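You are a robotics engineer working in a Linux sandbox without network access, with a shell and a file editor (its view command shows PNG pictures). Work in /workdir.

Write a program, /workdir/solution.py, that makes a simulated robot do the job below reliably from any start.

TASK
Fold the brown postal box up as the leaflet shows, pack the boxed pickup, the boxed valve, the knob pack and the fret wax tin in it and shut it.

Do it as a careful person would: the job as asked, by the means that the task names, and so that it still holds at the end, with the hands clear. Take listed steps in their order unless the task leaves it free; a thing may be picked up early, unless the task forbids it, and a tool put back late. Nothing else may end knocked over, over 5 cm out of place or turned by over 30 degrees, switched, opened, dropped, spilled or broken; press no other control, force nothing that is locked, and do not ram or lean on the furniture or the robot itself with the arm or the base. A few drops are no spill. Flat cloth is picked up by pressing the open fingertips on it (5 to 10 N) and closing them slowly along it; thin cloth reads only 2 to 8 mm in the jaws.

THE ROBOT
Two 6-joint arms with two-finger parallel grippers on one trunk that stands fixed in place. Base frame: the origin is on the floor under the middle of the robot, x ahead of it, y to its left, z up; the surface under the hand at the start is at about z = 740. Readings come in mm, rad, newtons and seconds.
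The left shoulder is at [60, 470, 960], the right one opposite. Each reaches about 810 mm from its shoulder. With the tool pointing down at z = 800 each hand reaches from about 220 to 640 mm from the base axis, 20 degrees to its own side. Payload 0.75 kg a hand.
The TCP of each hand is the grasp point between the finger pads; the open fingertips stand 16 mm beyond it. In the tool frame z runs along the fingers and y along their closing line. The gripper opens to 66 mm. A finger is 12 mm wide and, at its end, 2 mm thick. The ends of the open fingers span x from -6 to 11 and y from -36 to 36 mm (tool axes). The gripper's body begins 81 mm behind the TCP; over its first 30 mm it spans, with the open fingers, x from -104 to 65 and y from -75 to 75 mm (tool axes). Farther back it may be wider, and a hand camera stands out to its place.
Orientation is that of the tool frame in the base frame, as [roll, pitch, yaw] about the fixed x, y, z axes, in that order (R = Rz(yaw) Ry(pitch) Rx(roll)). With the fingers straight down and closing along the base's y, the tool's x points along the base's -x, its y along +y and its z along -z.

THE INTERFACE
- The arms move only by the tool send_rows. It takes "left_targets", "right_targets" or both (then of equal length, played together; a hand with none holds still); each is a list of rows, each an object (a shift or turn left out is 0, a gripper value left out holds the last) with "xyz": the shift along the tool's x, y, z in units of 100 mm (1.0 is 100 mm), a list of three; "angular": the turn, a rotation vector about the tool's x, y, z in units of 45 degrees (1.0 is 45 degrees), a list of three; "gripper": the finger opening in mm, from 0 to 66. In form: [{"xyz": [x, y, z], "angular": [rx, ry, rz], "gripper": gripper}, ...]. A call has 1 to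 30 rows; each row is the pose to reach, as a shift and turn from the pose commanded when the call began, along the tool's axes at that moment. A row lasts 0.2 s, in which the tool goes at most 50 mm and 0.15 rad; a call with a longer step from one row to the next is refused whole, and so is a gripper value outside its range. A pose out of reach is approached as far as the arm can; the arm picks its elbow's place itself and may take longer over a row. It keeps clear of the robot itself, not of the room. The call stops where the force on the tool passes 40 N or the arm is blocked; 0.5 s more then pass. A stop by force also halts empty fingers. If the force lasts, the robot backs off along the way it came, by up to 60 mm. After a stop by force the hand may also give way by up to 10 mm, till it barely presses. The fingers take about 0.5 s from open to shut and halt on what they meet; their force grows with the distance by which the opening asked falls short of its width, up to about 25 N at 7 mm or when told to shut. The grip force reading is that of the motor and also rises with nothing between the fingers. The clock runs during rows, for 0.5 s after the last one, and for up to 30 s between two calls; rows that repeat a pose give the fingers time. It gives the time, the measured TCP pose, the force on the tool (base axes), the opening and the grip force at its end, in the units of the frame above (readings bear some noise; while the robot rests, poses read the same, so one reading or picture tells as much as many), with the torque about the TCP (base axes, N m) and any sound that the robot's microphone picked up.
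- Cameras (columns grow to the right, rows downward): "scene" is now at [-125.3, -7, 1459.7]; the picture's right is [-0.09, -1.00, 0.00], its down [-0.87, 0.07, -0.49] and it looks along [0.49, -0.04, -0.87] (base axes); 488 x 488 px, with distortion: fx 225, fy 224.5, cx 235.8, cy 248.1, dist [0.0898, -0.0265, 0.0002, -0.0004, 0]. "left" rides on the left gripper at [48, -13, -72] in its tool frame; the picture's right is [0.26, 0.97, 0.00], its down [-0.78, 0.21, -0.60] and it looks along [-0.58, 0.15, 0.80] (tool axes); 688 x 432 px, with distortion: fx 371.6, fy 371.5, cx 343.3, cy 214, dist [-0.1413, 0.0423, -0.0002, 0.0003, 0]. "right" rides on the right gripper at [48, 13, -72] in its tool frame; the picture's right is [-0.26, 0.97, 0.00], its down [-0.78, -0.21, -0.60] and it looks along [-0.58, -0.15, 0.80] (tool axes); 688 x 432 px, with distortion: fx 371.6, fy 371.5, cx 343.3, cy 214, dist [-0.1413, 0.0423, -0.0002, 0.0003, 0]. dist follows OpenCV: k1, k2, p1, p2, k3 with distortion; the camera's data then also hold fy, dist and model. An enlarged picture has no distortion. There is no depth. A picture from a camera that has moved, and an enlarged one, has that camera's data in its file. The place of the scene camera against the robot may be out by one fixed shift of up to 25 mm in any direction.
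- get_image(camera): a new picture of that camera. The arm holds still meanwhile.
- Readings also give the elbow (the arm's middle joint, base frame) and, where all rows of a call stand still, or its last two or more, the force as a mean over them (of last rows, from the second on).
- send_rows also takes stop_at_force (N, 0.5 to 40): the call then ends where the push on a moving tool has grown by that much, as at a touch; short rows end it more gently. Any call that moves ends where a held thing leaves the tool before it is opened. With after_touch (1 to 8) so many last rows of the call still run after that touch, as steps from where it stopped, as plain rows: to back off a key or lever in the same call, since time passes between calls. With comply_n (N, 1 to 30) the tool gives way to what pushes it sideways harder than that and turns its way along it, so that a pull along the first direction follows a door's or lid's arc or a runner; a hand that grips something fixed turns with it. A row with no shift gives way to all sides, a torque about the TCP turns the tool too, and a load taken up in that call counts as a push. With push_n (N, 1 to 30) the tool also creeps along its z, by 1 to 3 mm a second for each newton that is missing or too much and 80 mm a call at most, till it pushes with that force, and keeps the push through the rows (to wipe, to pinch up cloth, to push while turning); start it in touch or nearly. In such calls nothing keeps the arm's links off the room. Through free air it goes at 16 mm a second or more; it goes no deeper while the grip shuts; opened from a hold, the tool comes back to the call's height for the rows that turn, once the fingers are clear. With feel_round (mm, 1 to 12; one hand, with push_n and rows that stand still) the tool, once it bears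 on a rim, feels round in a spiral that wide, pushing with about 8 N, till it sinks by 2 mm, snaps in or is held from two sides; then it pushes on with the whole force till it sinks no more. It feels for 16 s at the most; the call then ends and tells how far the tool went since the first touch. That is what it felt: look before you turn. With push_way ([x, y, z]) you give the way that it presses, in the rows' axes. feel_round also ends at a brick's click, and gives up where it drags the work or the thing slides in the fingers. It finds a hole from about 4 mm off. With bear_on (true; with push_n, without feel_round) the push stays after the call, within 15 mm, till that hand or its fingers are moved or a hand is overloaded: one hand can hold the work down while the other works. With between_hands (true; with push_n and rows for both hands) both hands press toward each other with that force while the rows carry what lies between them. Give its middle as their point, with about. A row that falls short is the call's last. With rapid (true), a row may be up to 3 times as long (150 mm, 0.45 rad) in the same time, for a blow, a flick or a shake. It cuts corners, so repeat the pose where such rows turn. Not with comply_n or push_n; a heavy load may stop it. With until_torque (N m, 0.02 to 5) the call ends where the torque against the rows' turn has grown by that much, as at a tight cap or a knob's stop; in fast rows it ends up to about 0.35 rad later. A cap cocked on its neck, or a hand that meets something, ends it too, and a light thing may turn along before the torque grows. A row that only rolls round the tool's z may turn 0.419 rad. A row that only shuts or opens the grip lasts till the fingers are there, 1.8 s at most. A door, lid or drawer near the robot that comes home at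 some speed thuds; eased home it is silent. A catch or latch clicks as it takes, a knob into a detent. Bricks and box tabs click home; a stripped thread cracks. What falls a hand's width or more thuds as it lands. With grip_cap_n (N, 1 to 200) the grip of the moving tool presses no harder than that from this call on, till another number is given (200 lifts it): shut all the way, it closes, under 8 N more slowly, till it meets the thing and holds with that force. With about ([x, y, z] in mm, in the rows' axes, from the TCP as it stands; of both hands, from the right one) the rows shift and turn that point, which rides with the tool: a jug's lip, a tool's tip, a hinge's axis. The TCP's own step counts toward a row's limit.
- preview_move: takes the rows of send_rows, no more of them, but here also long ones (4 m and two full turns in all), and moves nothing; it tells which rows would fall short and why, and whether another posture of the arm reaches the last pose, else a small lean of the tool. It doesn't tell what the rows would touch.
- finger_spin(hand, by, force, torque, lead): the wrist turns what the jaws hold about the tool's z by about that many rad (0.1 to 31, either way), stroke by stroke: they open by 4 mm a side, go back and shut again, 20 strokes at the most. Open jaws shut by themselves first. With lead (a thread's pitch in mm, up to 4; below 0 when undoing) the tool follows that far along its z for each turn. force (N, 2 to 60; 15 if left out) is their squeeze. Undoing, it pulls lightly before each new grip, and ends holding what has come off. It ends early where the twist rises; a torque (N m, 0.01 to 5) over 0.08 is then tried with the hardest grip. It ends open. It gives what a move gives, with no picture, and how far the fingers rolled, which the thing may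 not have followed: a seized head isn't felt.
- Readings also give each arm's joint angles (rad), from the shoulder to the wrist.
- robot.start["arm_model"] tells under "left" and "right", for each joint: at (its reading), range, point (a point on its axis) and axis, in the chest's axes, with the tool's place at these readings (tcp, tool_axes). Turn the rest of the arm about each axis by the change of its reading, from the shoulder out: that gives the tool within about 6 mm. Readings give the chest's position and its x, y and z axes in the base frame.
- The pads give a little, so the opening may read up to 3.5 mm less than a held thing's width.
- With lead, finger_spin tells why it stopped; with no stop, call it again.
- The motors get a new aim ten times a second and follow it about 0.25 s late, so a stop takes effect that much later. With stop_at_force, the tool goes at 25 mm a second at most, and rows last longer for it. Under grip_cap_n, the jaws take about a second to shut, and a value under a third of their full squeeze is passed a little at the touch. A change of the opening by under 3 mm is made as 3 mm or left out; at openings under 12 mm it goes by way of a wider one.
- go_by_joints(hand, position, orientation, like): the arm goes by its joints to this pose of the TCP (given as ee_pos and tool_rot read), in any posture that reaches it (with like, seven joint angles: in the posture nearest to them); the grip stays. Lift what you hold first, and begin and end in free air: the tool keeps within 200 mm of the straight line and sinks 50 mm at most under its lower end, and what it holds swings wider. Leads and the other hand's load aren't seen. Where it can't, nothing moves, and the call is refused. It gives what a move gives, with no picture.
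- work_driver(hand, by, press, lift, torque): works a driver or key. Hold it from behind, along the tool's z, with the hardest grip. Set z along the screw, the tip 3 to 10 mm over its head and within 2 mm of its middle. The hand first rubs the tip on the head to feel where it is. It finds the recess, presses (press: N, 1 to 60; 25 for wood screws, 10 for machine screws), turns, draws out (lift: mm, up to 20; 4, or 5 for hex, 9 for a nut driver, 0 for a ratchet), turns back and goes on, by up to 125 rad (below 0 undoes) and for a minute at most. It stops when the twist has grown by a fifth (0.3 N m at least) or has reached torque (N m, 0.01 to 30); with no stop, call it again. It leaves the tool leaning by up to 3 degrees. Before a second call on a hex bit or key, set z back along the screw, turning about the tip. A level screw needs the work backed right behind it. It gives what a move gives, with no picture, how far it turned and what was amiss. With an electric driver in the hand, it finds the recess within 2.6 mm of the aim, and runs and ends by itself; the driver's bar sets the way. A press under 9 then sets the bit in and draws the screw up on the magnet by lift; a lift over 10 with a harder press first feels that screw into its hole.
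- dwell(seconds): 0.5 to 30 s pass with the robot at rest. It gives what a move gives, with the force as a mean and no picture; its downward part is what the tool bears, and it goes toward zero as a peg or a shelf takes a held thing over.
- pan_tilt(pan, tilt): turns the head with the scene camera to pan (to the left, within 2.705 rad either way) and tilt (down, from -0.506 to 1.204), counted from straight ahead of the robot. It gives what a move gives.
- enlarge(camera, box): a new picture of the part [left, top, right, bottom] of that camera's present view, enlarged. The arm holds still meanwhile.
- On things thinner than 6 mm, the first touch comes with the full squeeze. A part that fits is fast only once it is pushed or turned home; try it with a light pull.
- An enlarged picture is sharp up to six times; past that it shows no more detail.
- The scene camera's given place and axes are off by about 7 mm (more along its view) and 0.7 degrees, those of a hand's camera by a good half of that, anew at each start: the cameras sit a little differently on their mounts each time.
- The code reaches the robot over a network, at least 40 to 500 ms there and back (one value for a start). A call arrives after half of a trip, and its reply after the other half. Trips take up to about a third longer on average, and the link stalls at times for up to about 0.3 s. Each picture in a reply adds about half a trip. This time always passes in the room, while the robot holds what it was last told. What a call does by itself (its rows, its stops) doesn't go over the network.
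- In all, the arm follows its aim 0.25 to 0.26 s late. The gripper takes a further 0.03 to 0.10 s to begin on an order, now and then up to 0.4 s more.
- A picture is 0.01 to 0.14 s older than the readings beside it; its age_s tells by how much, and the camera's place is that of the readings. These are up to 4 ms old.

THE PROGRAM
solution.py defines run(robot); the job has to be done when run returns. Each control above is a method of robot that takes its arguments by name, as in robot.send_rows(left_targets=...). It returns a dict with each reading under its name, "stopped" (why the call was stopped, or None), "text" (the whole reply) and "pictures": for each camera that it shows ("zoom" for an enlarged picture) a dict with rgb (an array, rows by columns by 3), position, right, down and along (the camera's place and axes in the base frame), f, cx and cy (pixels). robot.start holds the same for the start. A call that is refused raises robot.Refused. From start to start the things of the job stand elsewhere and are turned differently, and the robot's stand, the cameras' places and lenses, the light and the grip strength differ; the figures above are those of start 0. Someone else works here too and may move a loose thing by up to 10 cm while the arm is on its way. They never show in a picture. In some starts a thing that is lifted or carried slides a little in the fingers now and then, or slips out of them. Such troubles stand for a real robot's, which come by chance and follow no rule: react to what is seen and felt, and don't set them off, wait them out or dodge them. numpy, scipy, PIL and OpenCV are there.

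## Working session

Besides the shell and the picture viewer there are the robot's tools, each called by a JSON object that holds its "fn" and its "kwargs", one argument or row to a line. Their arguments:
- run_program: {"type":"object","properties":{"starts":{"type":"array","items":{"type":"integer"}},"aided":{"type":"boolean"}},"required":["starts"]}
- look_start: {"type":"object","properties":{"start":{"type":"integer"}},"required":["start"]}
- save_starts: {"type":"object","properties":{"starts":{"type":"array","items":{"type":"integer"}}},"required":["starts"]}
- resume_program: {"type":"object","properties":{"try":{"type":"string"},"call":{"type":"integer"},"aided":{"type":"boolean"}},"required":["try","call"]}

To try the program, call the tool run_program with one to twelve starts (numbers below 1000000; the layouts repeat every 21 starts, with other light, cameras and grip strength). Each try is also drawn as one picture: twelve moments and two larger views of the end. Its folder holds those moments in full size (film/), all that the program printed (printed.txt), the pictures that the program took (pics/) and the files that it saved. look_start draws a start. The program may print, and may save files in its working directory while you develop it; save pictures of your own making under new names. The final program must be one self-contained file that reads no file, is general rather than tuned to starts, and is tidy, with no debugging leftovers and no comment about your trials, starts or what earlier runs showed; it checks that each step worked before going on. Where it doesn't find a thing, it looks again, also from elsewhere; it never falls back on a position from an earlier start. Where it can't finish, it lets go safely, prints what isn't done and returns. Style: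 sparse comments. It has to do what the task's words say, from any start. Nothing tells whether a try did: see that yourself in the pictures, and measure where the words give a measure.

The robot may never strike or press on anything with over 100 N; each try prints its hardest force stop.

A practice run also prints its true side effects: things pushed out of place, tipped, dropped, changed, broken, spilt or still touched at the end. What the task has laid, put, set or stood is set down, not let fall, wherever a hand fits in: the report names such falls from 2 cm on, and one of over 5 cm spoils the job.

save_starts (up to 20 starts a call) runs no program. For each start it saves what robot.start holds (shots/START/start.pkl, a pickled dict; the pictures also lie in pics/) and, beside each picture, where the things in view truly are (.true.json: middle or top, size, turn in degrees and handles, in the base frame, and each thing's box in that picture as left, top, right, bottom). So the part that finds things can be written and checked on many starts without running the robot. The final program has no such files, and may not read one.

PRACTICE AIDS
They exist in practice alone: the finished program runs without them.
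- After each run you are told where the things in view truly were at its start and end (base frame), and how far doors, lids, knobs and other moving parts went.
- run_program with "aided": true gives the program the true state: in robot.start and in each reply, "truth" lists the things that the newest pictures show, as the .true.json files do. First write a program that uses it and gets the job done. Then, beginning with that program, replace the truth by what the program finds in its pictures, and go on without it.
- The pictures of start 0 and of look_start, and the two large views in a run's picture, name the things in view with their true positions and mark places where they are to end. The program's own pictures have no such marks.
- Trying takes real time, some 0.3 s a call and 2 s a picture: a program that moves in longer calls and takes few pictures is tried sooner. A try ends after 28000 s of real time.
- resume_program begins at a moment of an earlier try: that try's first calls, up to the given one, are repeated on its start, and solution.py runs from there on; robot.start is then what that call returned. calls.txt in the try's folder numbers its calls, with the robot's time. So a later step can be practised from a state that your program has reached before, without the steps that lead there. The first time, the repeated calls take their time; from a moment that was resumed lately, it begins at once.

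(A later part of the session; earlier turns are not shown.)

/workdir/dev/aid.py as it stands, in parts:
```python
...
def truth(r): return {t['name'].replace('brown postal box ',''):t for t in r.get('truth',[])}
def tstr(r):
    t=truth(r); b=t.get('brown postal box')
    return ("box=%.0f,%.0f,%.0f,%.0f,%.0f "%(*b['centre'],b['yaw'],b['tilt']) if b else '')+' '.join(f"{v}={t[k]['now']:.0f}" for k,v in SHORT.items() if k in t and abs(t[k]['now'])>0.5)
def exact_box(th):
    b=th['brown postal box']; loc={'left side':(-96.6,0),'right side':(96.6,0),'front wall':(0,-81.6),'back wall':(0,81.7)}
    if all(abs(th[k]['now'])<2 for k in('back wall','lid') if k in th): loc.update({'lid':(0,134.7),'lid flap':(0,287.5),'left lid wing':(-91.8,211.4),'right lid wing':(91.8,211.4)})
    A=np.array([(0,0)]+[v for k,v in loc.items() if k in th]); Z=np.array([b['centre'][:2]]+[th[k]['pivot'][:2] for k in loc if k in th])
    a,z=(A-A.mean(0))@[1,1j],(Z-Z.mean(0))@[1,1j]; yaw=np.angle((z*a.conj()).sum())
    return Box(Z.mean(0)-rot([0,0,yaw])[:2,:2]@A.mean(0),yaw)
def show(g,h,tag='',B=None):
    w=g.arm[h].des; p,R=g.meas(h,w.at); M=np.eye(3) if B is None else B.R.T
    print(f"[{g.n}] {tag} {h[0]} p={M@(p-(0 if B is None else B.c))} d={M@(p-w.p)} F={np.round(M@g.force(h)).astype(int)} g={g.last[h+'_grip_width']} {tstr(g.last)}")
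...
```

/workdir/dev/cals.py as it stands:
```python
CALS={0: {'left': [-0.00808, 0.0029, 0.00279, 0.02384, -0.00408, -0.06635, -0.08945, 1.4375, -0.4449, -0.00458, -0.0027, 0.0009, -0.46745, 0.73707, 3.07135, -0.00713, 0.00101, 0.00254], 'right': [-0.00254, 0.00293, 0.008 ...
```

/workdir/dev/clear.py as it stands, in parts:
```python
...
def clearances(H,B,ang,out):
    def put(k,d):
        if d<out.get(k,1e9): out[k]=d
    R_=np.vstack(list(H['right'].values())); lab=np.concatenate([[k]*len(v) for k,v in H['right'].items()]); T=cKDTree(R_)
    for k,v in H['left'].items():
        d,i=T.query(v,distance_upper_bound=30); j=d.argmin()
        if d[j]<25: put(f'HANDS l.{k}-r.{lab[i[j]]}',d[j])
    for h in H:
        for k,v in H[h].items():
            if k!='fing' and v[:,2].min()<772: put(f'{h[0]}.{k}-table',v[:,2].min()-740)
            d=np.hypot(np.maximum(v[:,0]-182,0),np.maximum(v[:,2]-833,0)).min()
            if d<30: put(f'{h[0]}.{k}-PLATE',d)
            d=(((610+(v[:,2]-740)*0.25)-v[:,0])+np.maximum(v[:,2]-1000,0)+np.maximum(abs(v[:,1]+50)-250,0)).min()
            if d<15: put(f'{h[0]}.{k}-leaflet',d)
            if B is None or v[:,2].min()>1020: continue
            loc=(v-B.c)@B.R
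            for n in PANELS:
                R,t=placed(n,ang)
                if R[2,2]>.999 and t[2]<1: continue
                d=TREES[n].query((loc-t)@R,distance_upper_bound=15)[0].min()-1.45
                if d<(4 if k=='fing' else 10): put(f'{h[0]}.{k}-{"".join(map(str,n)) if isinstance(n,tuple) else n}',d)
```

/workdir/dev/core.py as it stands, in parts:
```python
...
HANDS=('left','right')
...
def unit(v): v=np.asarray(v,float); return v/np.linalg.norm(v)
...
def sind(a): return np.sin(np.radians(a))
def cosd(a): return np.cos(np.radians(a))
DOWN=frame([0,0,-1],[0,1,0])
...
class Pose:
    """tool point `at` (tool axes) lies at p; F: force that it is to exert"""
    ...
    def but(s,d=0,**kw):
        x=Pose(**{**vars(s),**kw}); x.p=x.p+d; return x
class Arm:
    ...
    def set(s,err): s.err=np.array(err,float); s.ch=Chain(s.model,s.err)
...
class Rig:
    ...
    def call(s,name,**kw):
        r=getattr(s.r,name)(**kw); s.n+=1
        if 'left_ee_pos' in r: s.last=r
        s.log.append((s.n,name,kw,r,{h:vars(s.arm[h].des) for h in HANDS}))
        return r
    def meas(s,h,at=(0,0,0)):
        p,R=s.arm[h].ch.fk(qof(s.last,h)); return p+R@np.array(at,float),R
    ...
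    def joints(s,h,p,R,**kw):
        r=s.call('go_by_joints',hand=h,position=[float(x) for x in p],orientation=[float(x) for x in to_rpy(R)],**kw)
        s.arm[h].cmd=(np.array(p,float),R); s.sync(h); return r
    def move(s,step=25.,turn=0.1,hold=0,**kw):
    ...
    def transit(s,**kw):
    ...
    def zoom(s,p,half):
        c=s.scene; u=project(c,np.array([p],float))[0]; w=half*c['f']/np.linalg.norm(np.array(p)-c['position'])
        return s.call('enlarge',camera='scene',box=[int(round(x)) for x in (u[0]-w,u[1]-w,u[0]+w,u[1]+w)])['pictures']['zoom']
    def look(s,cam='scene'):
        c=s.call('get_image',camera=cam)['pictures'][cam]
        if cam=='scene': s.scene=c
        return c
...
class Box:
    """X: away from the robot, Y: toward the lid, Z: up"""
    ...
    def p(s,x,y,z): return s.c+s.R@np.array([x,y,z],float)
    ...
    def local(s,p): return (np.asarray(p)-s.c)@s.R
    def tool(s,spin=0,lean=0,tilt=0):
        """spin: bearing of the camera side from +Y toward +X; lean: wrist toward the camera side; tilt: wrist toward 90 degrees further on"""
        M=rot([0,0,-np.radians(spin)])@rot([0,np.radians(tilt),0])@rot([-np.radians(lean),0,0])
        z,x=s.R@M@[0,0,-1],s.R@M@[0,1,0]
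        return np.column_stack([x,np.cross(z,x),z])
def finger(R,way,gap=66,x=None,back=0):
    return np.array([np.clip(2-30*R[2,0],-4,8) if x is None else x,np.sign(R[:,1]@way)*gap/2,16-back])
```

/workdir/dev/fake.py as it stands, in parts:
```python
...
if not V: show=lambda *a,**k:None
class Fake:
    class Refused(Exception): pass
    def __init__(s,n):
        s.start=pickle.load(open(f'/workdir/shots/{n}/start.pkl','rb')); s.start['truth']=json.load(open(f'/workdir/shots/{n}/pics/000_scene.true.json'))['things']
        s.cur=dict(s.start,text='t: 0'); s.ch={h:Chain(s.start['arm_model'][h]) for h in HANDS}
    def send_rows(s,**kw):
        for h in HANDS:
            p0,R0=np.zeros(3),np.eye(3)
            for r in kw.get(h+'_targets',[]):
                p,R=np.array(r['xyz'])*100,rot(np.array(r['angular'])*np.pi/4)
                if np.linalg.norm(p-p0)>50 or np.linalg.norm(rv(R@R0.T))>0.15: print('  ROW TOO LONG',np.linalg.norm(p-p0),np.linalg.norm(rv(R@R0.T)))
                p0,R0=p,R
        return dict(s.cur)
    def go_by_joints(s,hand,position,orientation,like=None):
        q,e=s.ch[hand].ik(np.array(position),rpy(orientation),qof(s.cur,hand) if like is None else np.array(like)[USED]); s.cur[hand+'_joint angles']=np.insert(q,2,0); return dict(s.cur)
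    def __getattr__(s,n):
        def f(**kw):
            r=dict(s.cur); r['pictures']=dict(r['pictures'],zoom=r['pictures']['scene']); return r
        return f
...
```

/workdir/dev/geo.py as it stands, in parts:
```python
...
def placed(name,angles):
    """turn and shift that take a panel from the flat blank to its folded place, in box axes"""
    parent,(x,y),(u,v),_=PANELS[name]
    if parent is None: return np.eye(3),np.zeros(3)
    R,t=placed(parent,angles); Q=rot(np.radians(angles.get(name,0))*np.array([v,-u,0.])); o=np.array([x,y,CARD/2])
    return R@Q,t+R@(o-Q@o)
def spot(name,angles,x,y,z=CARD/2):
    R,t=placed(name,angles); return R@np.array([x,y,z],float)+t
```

```bash
cd /workdir/dev; sed -i 's/(610+(v\[:,2\]-740)\*0.25)/(615+(v[:,2]-740)*0.55)/' clear.py
cat >> aid.py <<'E'
def staged(stages):
    @guarded
    def run(robot,g):
        first=0; g.ang={}
        if RES:
            first=RES['stage']; g.n=RES['n']; g.ang=RES['ang']
            for h in HANDS:
                a=g.arm[h]; d=RES[h]; a.set(d['err']); a.qd=np.array(d['qd']); a.off=np.array(d['off']); a.cmd=tuple(map(np.array,d['cmd'])); a.des=Pose(**{k:np.array(v) if k!='grip' else v for k,v in d['des'].items()})
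            g.look()
        snaps={}
        for i,f in enumerate(stages):
            if i<first: continue
            L=lambda v:np.asarray(v).tolist()
            snaps[i]=dict(stage=i,n=g.n,ang=dict(g.ang),**{h:dict(err=L(a.err),qd=L(a.qd),off=L(a.off),cmd=[L(x) for x in a.cmd],des={k:L(v) for k,v in vars(a.des).items()}) for h,a in g.arm.items()})
            pickle.dump(snaps,open('snaps.pkl','wb')); print('== stage',i,f.__name__,'call',g.n)
            f(g)
    return run
def done(g): pass
def relook(g):
    g.look()
    if not getattr(g.r,'fake',False) is True or not hasattr(g,'B'): g.B=exact_box(truth(g.last))
    return g.B
E
cat > res.py <<'E'
import sys,pickle
if len(sys.argv)<2: open('/workdir/dev/RES.py','w').write('RES=None\n')
else:
    s=pickle.load(open(f'/workdir/runs/{sys.argv[1]}/snaps.pkl','rb'))[int(sys.argv[2])]; print('call',s['n'])
    open('/workdir/dev/RES.py','w').write('RES='+repr(s).replace('np.float64','float')+'\n')
E
python3 res.py; sed -i 's/^class Fake:/class Fake:\n    fake=True/' fake.py; echo "" >> fake.py; sed -i 's/^os.chdir(.\/tmp.); run/RES=None; os.chdir("\/tmp"); run/' fake.py
cat > f1.py <<'E'
UP=np.array([0,0,1.])
def go(g,h,P,z=100):
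    a=g.arm[h].des; top=lambda w:w.but([0,0,max(0,740+z-w.p[2])],F=(0,0,0))
    g.move(**{h:[top(a),top(P)]}); return g.move(**{h:P})
def shoulder_spin(g,h,p):
    d=g.B.local(g.arm[h].ch.pt[1])-g.B.local(p); return np.degrees(np.arctan2(d[0],d[1]))
def pin(g,h,x,y,f=20):
    B=g.B; R=B.tool(-90,0,40 if h==B.back else -40); P=Pose(B.p(x,y,3),R,0,[2,-2*np.sign(R[2,1]),16])
    go(g,h,P.but([0,0,8])); g.move(**{h:[P,P.but(F=[0,0,-f])]},step=3,hold=1)
def unpin(g,h,up=70):
    P=g.arm[h].des.but(F=[0,0,0]); g.move(**{h:[P,P.but([0,0,4]),P.but([0,0,up])]})
def park(g,h):
    B=g.B; t=1 if h==B.back else -1; go(g,h,Pose(B.p(0,t*210,130),B.tool(-90,0,t*15)))
def drag(g,T):
    B=g.B; W={}
    for h,y in ((B.front,-40),(B.back,210)):
        x=np.clip(T.c[0]-B.p(0,y,0)[0],-60,60); R=T.tool(-90,0,30 if h==B.back else -30)
        W[h]=(x,y,Pose(B.p(x,y,3),R,0,[2,-2*np.sign(R[2,1]),16]))
    g.transit(**{h:w[2].but([0,0,90]) for h,w in W.items()}); g.move(**{h:w[2].but([0,0,8]) for h,w in W.items()})
    g.move(**{h:[w[2],w[2].but(F=[0,0,-6])] for h,w in W.items()},step=3,hold=1)
    turn=(T.yaw-B.yaw+np.pi)%(2*np.pi)-np.pi; m0,m1=B.p(0,70,0),T.p(0,70,0); way={h:[] for h in W}
    for t in np.linspace(0,1,6)[1:]:
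        M=Box([0,0],B.yaw+turn*t); M.c=m0+(m1-m0)*t-M.d(0,70,0)
        for h,(x,y,P) in W.items(): way[h].append(P.but(p=M.p(x,y,3),F=[0,0,-6]))
    g.move(**way,step=8,hold=1)
    g.move(**{h:[w[-1].but(F=[0,0,0]),w[-1].but([0,0,5],F=[0,0,0]),w[-1].but([0,0,70],F=[0,0,0])] for h,w in way.items()})
    if g.r.fake is True if hasattr(type(g.r),'fake') else False: g.B=T
def scoop(g,h,other,hinge,out,r,R,N=9,top=50):
    """lift an edge that lies r from its crease by pushing on it with the inside of an open finger"""
    at=finger(R,out); P=g.arm[other].des
    arc=lambda th,r:hinge+r*(out*cosd(th)+UP*sind(th))
    W=Pose(arc(0,r+5),R,66,at); go(g,h,W.but([0,0,8])); g.move(**{h:[W,W.but(p=arc(0,r),F=-2*UP)]},step=3)
    g.move(**{h:W.but(p=arc(0,r),F=-N*out-2*UP),other:P.but(F=P.F+out*N/2)},hold=1); show(g,h,'edge',g.B)
    hinge=hinge+out*((g.meas(h,at)[0]-hinge)@out-r)
    g.move(**{h:[W.but(p=arc(th,r),F=-N*(arc(th,1)-hinge)+2*(arc(th+90,1)-hinge)) for th in (3,6,10,*range(15,top+1,5))]},step=5); show(g,h,top,g.B)
    g.move(**{h:[W.but(p=arc(top,r+3)),W.but(p=arc(top-15,r+11)),W.but(p=arc(10,r+9))],other:P},step=8); show(g,h,'off',g.B)
    return W
def side(g,s):
    B=relook(g); F,L=B.front,B.back; y=-45
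    R=B.tool(180,28 if s<0 else 35,-s*10)
    W=scoop(g,F,L,B.p(s*96.6,-25,0),B.d(s,0,0),53,R)
    B=relook(g); arc=lambda th,r,e=0,dz=0:W.but(p=B.p(s*(96.6+r*cosd(th)+e*sind(th)),y,1.5+r*sind(th)-e*cosd(th)+dz))
    g.move(**{F:[arc(10,62)]+[arc(th,53,0,-11) for th in (15,25,35,45,55,65)]+[arc(th,42,1.5) for th in (80,95,110,125,135,143)]},step=7,hold=1); show(g,F,'over',B)
    g.call('dwell',seconds=18); g.ang['side',s]=83
    g.move(**{F:[arc(th,42,1.5) for th in (125,105,85)]+[arc(72,46)]},step=12); show(g,F,'rest',B)
def pegs(g,A,Bp,up,cam):
    """the inner tips of the two fingers at A and Bp, the wrist toward up, the camera toward cam"""
    y=unit(Bp-A); z=-unit(up-y*(up@y)); x=np.cross(y,z); k=np.sign(x@cam)
    return Pose((A+Bp)/2,np.column_stack([k*x,k*y,z]),np.linalg.norm(Bp-A),[2,0,16])
def bulge(R,way,n,depth):
    """how far the finger on the side `way` stands out along n from its inner tip, up to depth above that tip"""
    k=np.sign(R[:,1]@way); P=np.array([[x,k*y,-d] for d in range(0,60,2) for x in (-6-.3*d,6+.3*d) for y in (.096*d,2+.46*d)])@R.T
    return (P[P[:,2]<=max(depth,P[:4,2].min())]@n).max()
def ear(g,sx,sy,over=160):
    B=relook(g); h=B.front if sy<0 else B.back; ang=dict(g.ang); ang['side',sx]=86; name=('ear',sx,sy); way=[]
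    lean={(1,-1):8,(-1,-1):0,(1,1):22,(-1,1):0}[sx,sy]; up=B.d(0,sy*sind(lean),cosd(lean))
    for th in (0,0,15,30,45,60,75,90,105,120,135,150,over):
        ang[name]=th; r=np.interp(th,[0,60],[31,38]); rho=max(26,-r*cosd(th)); zi=np.interp(th,[0,over],[26-lean*.5,26]); zo=np.interp(th,[0,over],[26+lean*.6,26])
        I=B.p(*spot(name,ang,sx*(96.6+zi),sy*(78.2+r),0)); O=B.p(*spot(('side',sx),ang,sx*(96.6+zo),sy*(78.2-rho),0))
        ni,no=B.R@placed(name,ang)[0][:,2],B.R@placed(('side',sx),ang)[0][:,2]
        cam=B.d(sx*cosd(th/2),sy*sind(th/2),0); P=pegs(g,O,I,up,cam)
        for _ in range(2): P=pegs(g,O-no*bulge(P.R,O-I,no,52-zo),I-ni*bulge(P.R,I-O,ni,52-zi),up,cam)
        way.append(P.but(B.d(sx*10,0,0) if not way else 0,grip=min(66,P.grip)))
    go(g,h,way[0],90); g.move(**{h:way},step=7,hold=1); show(g,h,'pinch',B)
    g.call('dwell',seconds=15); g.ang[name]=95
    g.move(**{h:way[:5:-1]},step=10); show(g,h,'rest',B); g.move(**{h:way[6].but([0,0,60])})
def s_begin(g):
    for h in HANDS: g.arm[h].set(CALS[0][h])
    g.call('pan_tilt',pan=0,tilt=0.9)
    g.joints('left',[330,200,980],DOWN); g.joints('right',[330,-250,980],DOWN); B=relook(g)
    drag(g,Box([420,-55],0)); park(g,B.front); relook(g); print(tstr(g.last))
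def s_sides(g):
    B=relook(g); pin(g,B.back,0,40); side(g,-1); park(g,B.front); side(g,1)
def s_front_ears(g):
    ear(g,1,-1); ear(g,-1,-1); g.zoom(g.B.p(0,0,0),180)
def s_back_ears(g):
    B=relook(g); park(g,B.front); unpin(g,B.back); park(g,B.back); pin(g,B.front,0,-40,12); ear(g,-1,1); ear(g,1,1)
    park(g,B.back); unpin(g,B.front); park(g,B.front); relook(g); print(tstr(g.last)); g.zoom(g.B.p(0,0,0),180)
run=staged([s_begin,s_sides,s_front_ears,s_back_ears,done])
E
./b.sh core.py geo.py aid.py cals.py RES.py f1.py; python3 fake.py 0
```

```text
== stage 0 s_begin call 0
box=436,-85,741,2,0 
== stage 1 s_sides call 12
  #16 pin l.rail-table:29
  #18 scoop l.rail-table:29
  #19 scoop l.rail-table:29 r.rail-PLATE:23 r.SING 0.11 r.JUMP 0.33
  #20 scoop l.rail-table:29 r.rail-PLATE:22 r.SING 0.11
  #21 scoop l.rail-table:29 r.rail-PLATE:27 r.SING 0.11
  #22 scoop l.rail-table:29 r.rail-PLATE:27 r.SING 0.11
  #23 scoop l.rail-table:29 r.rail-PLATE:21 r.SING 0.11
  #25 side l.rail-table:29 r.rail-PLATE:21 r.SING 0.11
  #27 side l.rail-table:29 r.fing-side-1:-1
  #28 park l.rail-table:29
  #29 park l.rail-table:29
  #31 scoop l.rail-table:29
  #32 scoop l.rail-table:29
  #33 scoop l.rail-table:29
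  #34 scoop l.rail-table:29
  #35 scoop l.rail-table:29
  #36 scoop l.rail-table:29
  #38 side l.rail-table:29
  #40 side l.rail-table:29 r.fing-side1:-1
== stage 2 s_front_ears call 40
  #42 ear l.rail-table:29
  #43 ear l.rail-table:29
  #44 ear l.rail-table:29 r.fing-side1:-1 r.fing-ear1-1:-1
  #46 ear l.rail-table:29 r.fing-side1:-1 r.fing-ear1-1:-1
  #47 ear l.rail-table:29 r.fing-side1:-0
  #49 ear l.rail-table:29
  #50 ear l.rail-table:29
  #51 ear l.rail-table:29 r.fing-side-1:-1 r.fing-ear-1-1:-1 HANDS l.rail-r.d405:11
  #53 ear l.rail-table:29 r.fing-side-1:-1 r.fing-ear-1-1:-1 HANDS l.rail-r.d405:9
  #54 ear l.rail-table:29 r.fing-side-1:0
== stage 3 s_back_ears call 55
  #57 park l.rail-table:29
  #58 park l.rail-table:29
  #59 unpin l.rail-table:29
  #64 pin r.rail-table:29
  #66 ear r.rail-table:29
  #67 ear r.rail-table:29
  #68 ear l.fing-side-1:-1 l.fing-ear-11:-1 r.rail-table:29 HANDS l.d405-r.rail:11
  #70 ear l.fing-side-1:-1 r.rail-table:29 l.fing-ear-11:-1 HANDS l.d405-r.rail:9
  #71 ear l.fing-side-1:0 r.rail-table:29Traceback (most recent call last):
  File "/workdir/dev/fake.py", line 53, in <module>
    RES=None; os.chdir("/tmp"); run(Fake(int(sys.argv[1])))
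                                ~~~^^^^^^^^^^^^^^^^^^^^^^^^
  File "<string>", line 208, in run
  File "<string>", line 226, in run
  File "<string>", line 311, in s_back_ears
  File "<string>", line 298, in ear
  File "<string>", line 238, in go
  File "/workdir/dev/fake.py", line 15, in _m
    r=_mv(s,*a,**kw); out={}; n=max(len(s.arm[h].trace) for h in HANDS)
  File "<string>", line 110, in move
  File "/workdir/dev/fake.py", line 10, in _a
    r=_aim(s,w); s.__dict__.setdefault('trace',[]).append((s.qd.copy(),w.grip)); return r
  File "<string>", line 66, in aim
RuntimeError: IK MISS left [545.3  25.7 830. ] 79.8 [0.65, 1.22, 0.03, 0.3, 1.54, -2.52]
```

```bash
cd /workdir; ls dev; ls
```

```text
RES.py
a10.py
a11.py
a12.py
a3.py
a4.py
a5.py
a6.py
a7.py
a8.py
a9.py
aid.py
b.sh
cal.pkl
cals.py
clear.py
core.py
e1.py
e2.py
e3.py
e4.py
e5.py
e6.py
e7.py
e8.py
f1.py
fake.py
geo.py
kin.py
lib0.py
mont.py
obs.pkl
outline.py
rect.py
res.py
rig2.py
top.py
dev
pics
runs
shots
solution.py
start0
```

```bash
cd /workdir/dev; cat core.py; cat geo.py
```

```text
import numpy as np, cv2, pickle
from scipy.spatial.transform import Rotation as Rot
np.set_printoptions(precision=1, suppress=True, linewidth=170)
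HANDS=('left','right')
def rpy(v): return Rot.from_euler('xyz', v).as_matrix()
def to_rpy(R): return Rot.from_matrix(R).as_euler('xyz')
def rv(R): return Rot.from_matrix(R).as_rotvec()
def rot(v): return cv2.Rodrigues(np.array(v,float))[0]
def unit(v): v=np.asarray(v,float); return v/np.linalg.norm(v)
def frame(z,y):
    z=unit(z); y=np.asarray(y,float); y=unit(y-z*(y@z)); return np.column_stack([np.cross(y,z),y,z])
def sind(a): return np.sin(np.radians(a))
def cosd(a): return np.cos(np.radians(a))
DOWN=frame([0,0,-1],[0,1,0])
USED=[0,1,3,4,5,6]
KP=np.array([135,300,250,60,60,14.])
class Chain:
    def __init__(s,model,err=np.zeros(12)):
        chest=np.array([0,0,960.]); pt=np.array(model['point'])[USED]+chest; Q=rot(err[9:12])
        place=lambda p:(p-pt[1])@Q.T+pt[1]+err[6:9]
        s.at=np.array(model['at'])[USED]-err[:6]; s.lim=np.array(model['range'])[USED]
        s.pt=place(pt); s.ax=np.array([Q@unit(model['axis'][i]) for i in USED])
        s.p0=place(np.array(model['tcp'])+chest)
        U,_,V=np.linalg.svd(np.array(model['tool_axes']).T); s.R0=Q@U@V
    def fk(s,q,full=False):
        R=np.eye(3); t=np.zeros(3); pts=[]; axs=[]
        for a,o,d in zip(s.ax,s.pt,q-s.at):
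            pts.append(R@o+t); axs.append(R@a)
            Q=rot(a*d); t=t+R@(o-Q@o); R=R@Q
        p=R@s.p0+t
        if not full: return p,R@s.R0
        pts=np.array(pts); axs=np.array(axs)
        return p,R@s.R0,np.vstack([np.cross(axs,p-pts).T,axs.T]),pts
    def ik(s,p,R,q,n=40):
        q=np.array(q,float); W=np.array([1,1,1,200,200,200.])
        for _ in range(n):
            a,A,J,_=s.fk(q,True); e=np.r_[p-a,rv(R@A.T)]*W
            if e@e<1e-4: break
            J=J*W[:,None]; d=np.linalg.solve(J.T@J+np.eye(6)*(1+0.02*min(e@e,1e4)),J.T@e)
            q=np.clip(q+d*min(1,0.5/np.abs(d).max()),s.lim[:,0],s.lim[:,1])
        return q,np.sqrt(e@e)
def qof(r,h): return np.array(r[h+'_joint angles'])[USED]
class Pose:
    """tool point `at` (tool axes) lies at p; F: force that it is to exert"""
    def __init__(s,p,R,grip=None,at=(0,0,0),F=(0,0,0)):
        s.p=np.array(p,float); s.R=R; s.grip=grip; s.at=np.array(at,float); s.F=np.array(F,float)
    @property
    def tcp(s): return s.p-s.R@s.at
    def but(s,d=0,**kw):
        x=Pose(**{**vars(s),**kw}); x.p=x.p+d; return x
class Arm:
    def __init__(s,name,start):
        s.name=name; s.model=start['arm_model'][name]; s.nom=Chain(s.model); s.set(np.zeros(18))
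        s.qd=qof(start,name); s.cmd=s.nom.fk(s.qd); s.off=np.zeros(6); s.des=Pose(*s.ch.fk(s.qd),66.)
    def set(s,err): s.err=np.array(err,float); s.ch=Chain(s.model,s.err)
    def band(s,q):
        p,R,J,pts=s.nom.fk(q,True); ax=J[3:].T
        lev=lambda j,c: np.cross(c-pts[j],[0,0,-1])@ax[j]/1000
        hand=(pts[4]+p)/2
        g3,g4=-0.06*lev(3,hand),-0.045*lev(4,hand)
        up=np.array([0.0027,-0.0012,0.001,0.005+g3,0.0043+g4,0.003])
        dn=np.array([-0.0037,-0.0205-0.07*lev(1,pts[2])-0.013*lev(1,pts[4]),-0.0137,-0.002+g3,-0.0036+g4,-0.006])
        return dn,up
    def aim(s,w):
        q,e=s.ch.ik(w.tcp,w.R,s.qd)
        if e>3: raise RuntimeError(f'IK MISS {s.name} {w.p} {e:.1f} {np.round(q,2).tolist()}')
        s.off=np.clip(s.off+8*(q-s.qd),*s.band(q)); s.qd=q; s.des=w
        J=s.ch.fk(q,True)[2]; tau=J.T@np.r_[w.F,np.cross(w.R@w.at,w.F)]/1000
        return s.nom.fk(q+s.off+tau/KP)
    def posture(s,p,R):
        w=np.asarray(p)-200*R[:,2]; sh=s.ch.pt[1]; sg=1 if s.name=='right' else -1
        q=np.array([sg*np.arctan2(w[1]-sh[1],w[0]-sh[0]),0.5,1.3,0,1.2,0]); best=None
        for q6 in (0,1.6,-1.6):
            q[5]=q6; x,e=s.ch.ik(p,R,q); c=e+abs(x[3])+(5 if x[4]<0 else 0)
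            if best is None or c<best[0]: best=(c,x,e)
        return best[1:]
    def camera(s,c,q):
        p0,R0=s.nom.fk(q); p1,R1=s.ch.fk(q); T=R1@rot(s.err[15:])@R0.T
        return dict(c,position=p1+R1@(R0.T@(c['position']-p0)+s.err[12:15]),**{k:T@c[k] for k in('right','down','along')})
class Rig:
    def __init__(s,robot):
        s.r=robot; s.last=robot.start; s.n=0; s.log=[]; s.arm={h:Arm(h,robot.start) for h in HANDS}
    def call(s,name,**kw):
        r=getattr(s.r,name)(**kw); s.n+=1
        if 'left_ee_pos' in r: s.last=r
        s.log.append((s.n,name,kw,r,{h:vars(s.arm[h].des) for h in HANDS}))
        return r
    def meas(s,h,at=(0,0,0)):
        p,R=s.arm[h].ch.fk(qof(s.last,h)); return p+R@np.array(at,float),R
    def force(s,h): return np.array(s.last[h+'_ft_force'])
    def sync(s,h):
        a=s.arm[h]; a.qd=qof(s.last,h); p,R=s.meas(h,a.des.at); a.des=a.des.but(p=p,R=R,F=(0,0,0))
        qc,_=a.nom.ik(*a.cmd,a.qd); a.off=np.clip(qc-a.qd,*a.band(a.qd))
    def joints(s,h,p,R,**kw):
        r=s.call('go_by_joints',hand=h,position=[float(x) for x in p],orientation=[float(x) for x in to_rpy(R)],**kw)
        s.arm[h].cmd=(np.array(p,float),R); s.sync(h); return r
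    def move(s,step=25.,turn=0.1,hold=0,**kw):
        ways={h:kw.pop(h) for h in HANDS if h in kw}
        ways={h:(w if isinstance(w,list) else [w]) for h,w in ways.items()}; rows={h:[] for h in ways}
        for i in range(max(len(w) for w in ways.values())):
            legs={}
            for h,w in ways.items():
                a,b=s.arm[h].des,w[min(i,len(w)-1)]
                legs[h]=(a.but(p=a.tcp+a.R@b.at,at=b.at),b if b.grip is not None else b.but(grip=a.grip))
            k=int(np.ceil(max(max(1,np.linalg.norm(b.p-a.p)/step,np.linalg.norm(rv(a.R.T@b.R))/turn,np.linalg.norm(b.F-a.F)/6) for a,b in legs.values())-1e-6))
            for h,(a,b) in legs.items():
                w=rv(a.R.T@b.R)
                for t in np.arange(1,k+1)/k:
                    x=Pose(a.p+(b.p-a.p)*t,a.R@rot(w*t),a.grip+(b.grip-a.grip)*t,b.at,a.F+(b.F-a.F)*t)
                    rows[h].append((*s.arm[h].aim(x),x.grip))
        for h in rows: rows[h]+=[rows[h][-1]]*hold
        for a in range(0,len(next(iter(rows.values()))),30):
            args={}
            for h in rows:
                p0,R0=s.arm[h].cmd
                args[h+'_targets']=[{'xyz':(R0.T@(p-p0)/100).tolist(),'angular':(rv(R0.T@R)/(np.pi/4)).tolist(),'gripper':float(np.clip(g,0,66))} for p,R,g in rows[h][a:a+30]]
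                s.arm[h].cmd=rows[h][a:a+30][-1][:2]
            r=s.call('send_rows',**args,**kw)
            x=[t for t in r['text'].split('\n') if not t.startswith(('left_','right_','t:','chest','head','left joints','right joints'))]
            if x: print('NOTE',s.n,x)
            if r['stopped']:
                print('STOP',r['stopped'])
                for h in rows: s.arm[h].cmd=s.arm[h].nom.fk(qof(r,h)); s.sync(h)
                break
        return r
    def transit(s,**kw):
        ways={}
        for h in HANDS:
            if h in kw:
                t=kw.pop(h); a=s.arm[h]; q,e=a.posture(t.tcp,t.R)
                if e>2: raise RuntimeError(f'unreachable {h} {t.p} {e}')
                ways[h]=(a,q,t)
        n=max(int(np.abs(q-a.qd).max()/0.07)+1 for a,q,t in ways.values())
        return s.move(**{h:[Pose(*a.ch.fk(a.qd+(q-a.qd)*k/n),t.grip) for k in range(1,n)]+[t] for h,(a,q,t) in ways.items()},step=36,turn=0.125,**kw)
    def zoom(s,p,half):
        c=s.scene; u=project(c,np.array([p],float))[0]; w=half*c['f']/np.linalg.norm(np.array(p)-c['position'])
        return s.call('enlarge',camera='scene',box=[int(round(x)) for x in (u[0]-w,u[1]-w,u[0]+w,u[1]+w)])['pictures']['zoom']
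    def look(s,cam='scene'):
        c=s.call('get_image',camera=cam)['pictures'][cam]
        if cam=='scene': s.scene=c
        return c
def project(c,P):
    Rc=np.array([c['right'],c['down'],c['along']]); q=(np.asarray(P,float)-c['position'])@Rc.T
    x=q[...,0]/q[...,2]; y=q[...,1]/q[...,2]
    if 'dist' in c:
        k1,k2,p1,p2,k3=c['dist']; r2=x*x+y*y; k=1+r2*(k1+r2*(k2+r2*k3))
        x,y=x*k+2*p1*x*y+p2*(r2+2*x*x),y*k+p1*(r2+2*y*y)+2*p2*x*y
    return np.stack([c['f']*x+c['cx'],c.get('fy',c['f'])*y+c['cy']],-1)
class Box:
    """X: away from the robot, Y: toward the lid, Z: up"""
    def __init__(s,c,yaw):
        s.c=np.array([c[0],c[1],740.]); s.yaw=yaw; s.R=rot([0,0,yaw]); s.sg=1 if np.cos(yaw)>0 else -1; s.R[:,0]*=s.sg
        s.front,s.back=('right','left')[::s.sg]
    def p(s,x,y,z): return s.c+s.R@np.array([x,y,z],float)
    def d(s,x,y,z): return s.R@np.array([x,y,z],float)
    def local(s,p): return (np.asarray(p)-s.c)@s.R
    def tool(s,spin=0,lean=0,tilt=0):
        """spin: bearing of the camera side from +Y toward +X; lean: wrist toward the camera side; tilt: wrist toward 90 degrees further on"""
        M=rot([0,0,-np.radians(spin)])@rot([0,np.radians(tilt),0])@rot([-np.radians(lean),0,0])
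        z,x=s.R@M@[0,0,-1],s.R@M@[0,1,0]
        return np.column_stack([x,np.cross(z,x),z])
def finger(R,way,gap=66,x=None,back=0):
    return np.array([np.clip(2-30*R[2,0],-4,8) if x is None else x,np.sign(R[:,1]@way)*gap/2,16-back])
CARD=2.9
def both(half): return half+[(-x,y) for x,y in half[::-1]]
def panels():
    """name: parent, a point of its crease, the way it lies from there, outline"""
    P={'base':(None,(0,0),(0,1),both([(96.6,-81.6),(96.6,81.7)])),
       'front':('base',(0,-81.6),(0,-1),both([(98,-81.6),(98,-134.4)])),
       'top':('front',(0,-134.4),(0,-1),both([(94.5,-134.4),(94.2,-141.4)])),
       'inner':('top',(0,-141.4),(0,-1),both([(94.2,-141.4),(91.7,-193.4),(72,-193.4),(70,-196.3),(38,-196.3),(36,-193.4)])),
       'back':('base',(0,81.7),(0,1),both([(99.3,81.7),(99.3,134.7)])),
       'lid':('back',(0,134.7),(0,1),both([(92.4,134.7),(92.4,287.5)])),
       'flap':('lid',(0,287.5),(0,1),both([(87,287.5),(75,332.1)]))}
    for s in (-1,1):
        m=lambda pts,t=1:[(s*x,t*y) for x,y in pts]
        P['side',s]=('base',(s*96.6,0),(s,0),m([(96.6,-78.2),(149.7,-78.2),(149.7,78.2),(96.6,78.2)]))
        P['wing',s]=('lid',(s*91.8,0),(s,0),m([(92.4,140.6),(100.3,141.9),(109.6,148.2),(118.9,158.3),(127.9,172.5),(136.6,189.7),(136.6,263.2),(92.4,280.4)]))
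        for t in (-1,1): P['ear',s,t]=(('side',s),(0,t*78.2),(0,t),m([(99.3,78.2),(148,78.2),(148,118),(137,138.3),(99.3,138.3)],t))
    return P
PANELS=panels()
def placed(name,angles):
    """turn and shift that take a panel from the flat blank to its folded place, in box axes"""
    parent,(x,y),(u,v),_=PANELS[name]
    if parent is None: return np.eye(3),np.zeros(3)
    R,t=placed(parent,angles); Q=rot(np.radians(angles.get(name,0))*np.array([v,-u,0.])); o=np.array([x,y,CARD/2])
    return R@Q,t+R@(o-Q@o)
def spot(name,angles,x,y,z=CARD/2):
    R,t=placed(name,angles); return R@np.array([x,y,z],float)+t
```

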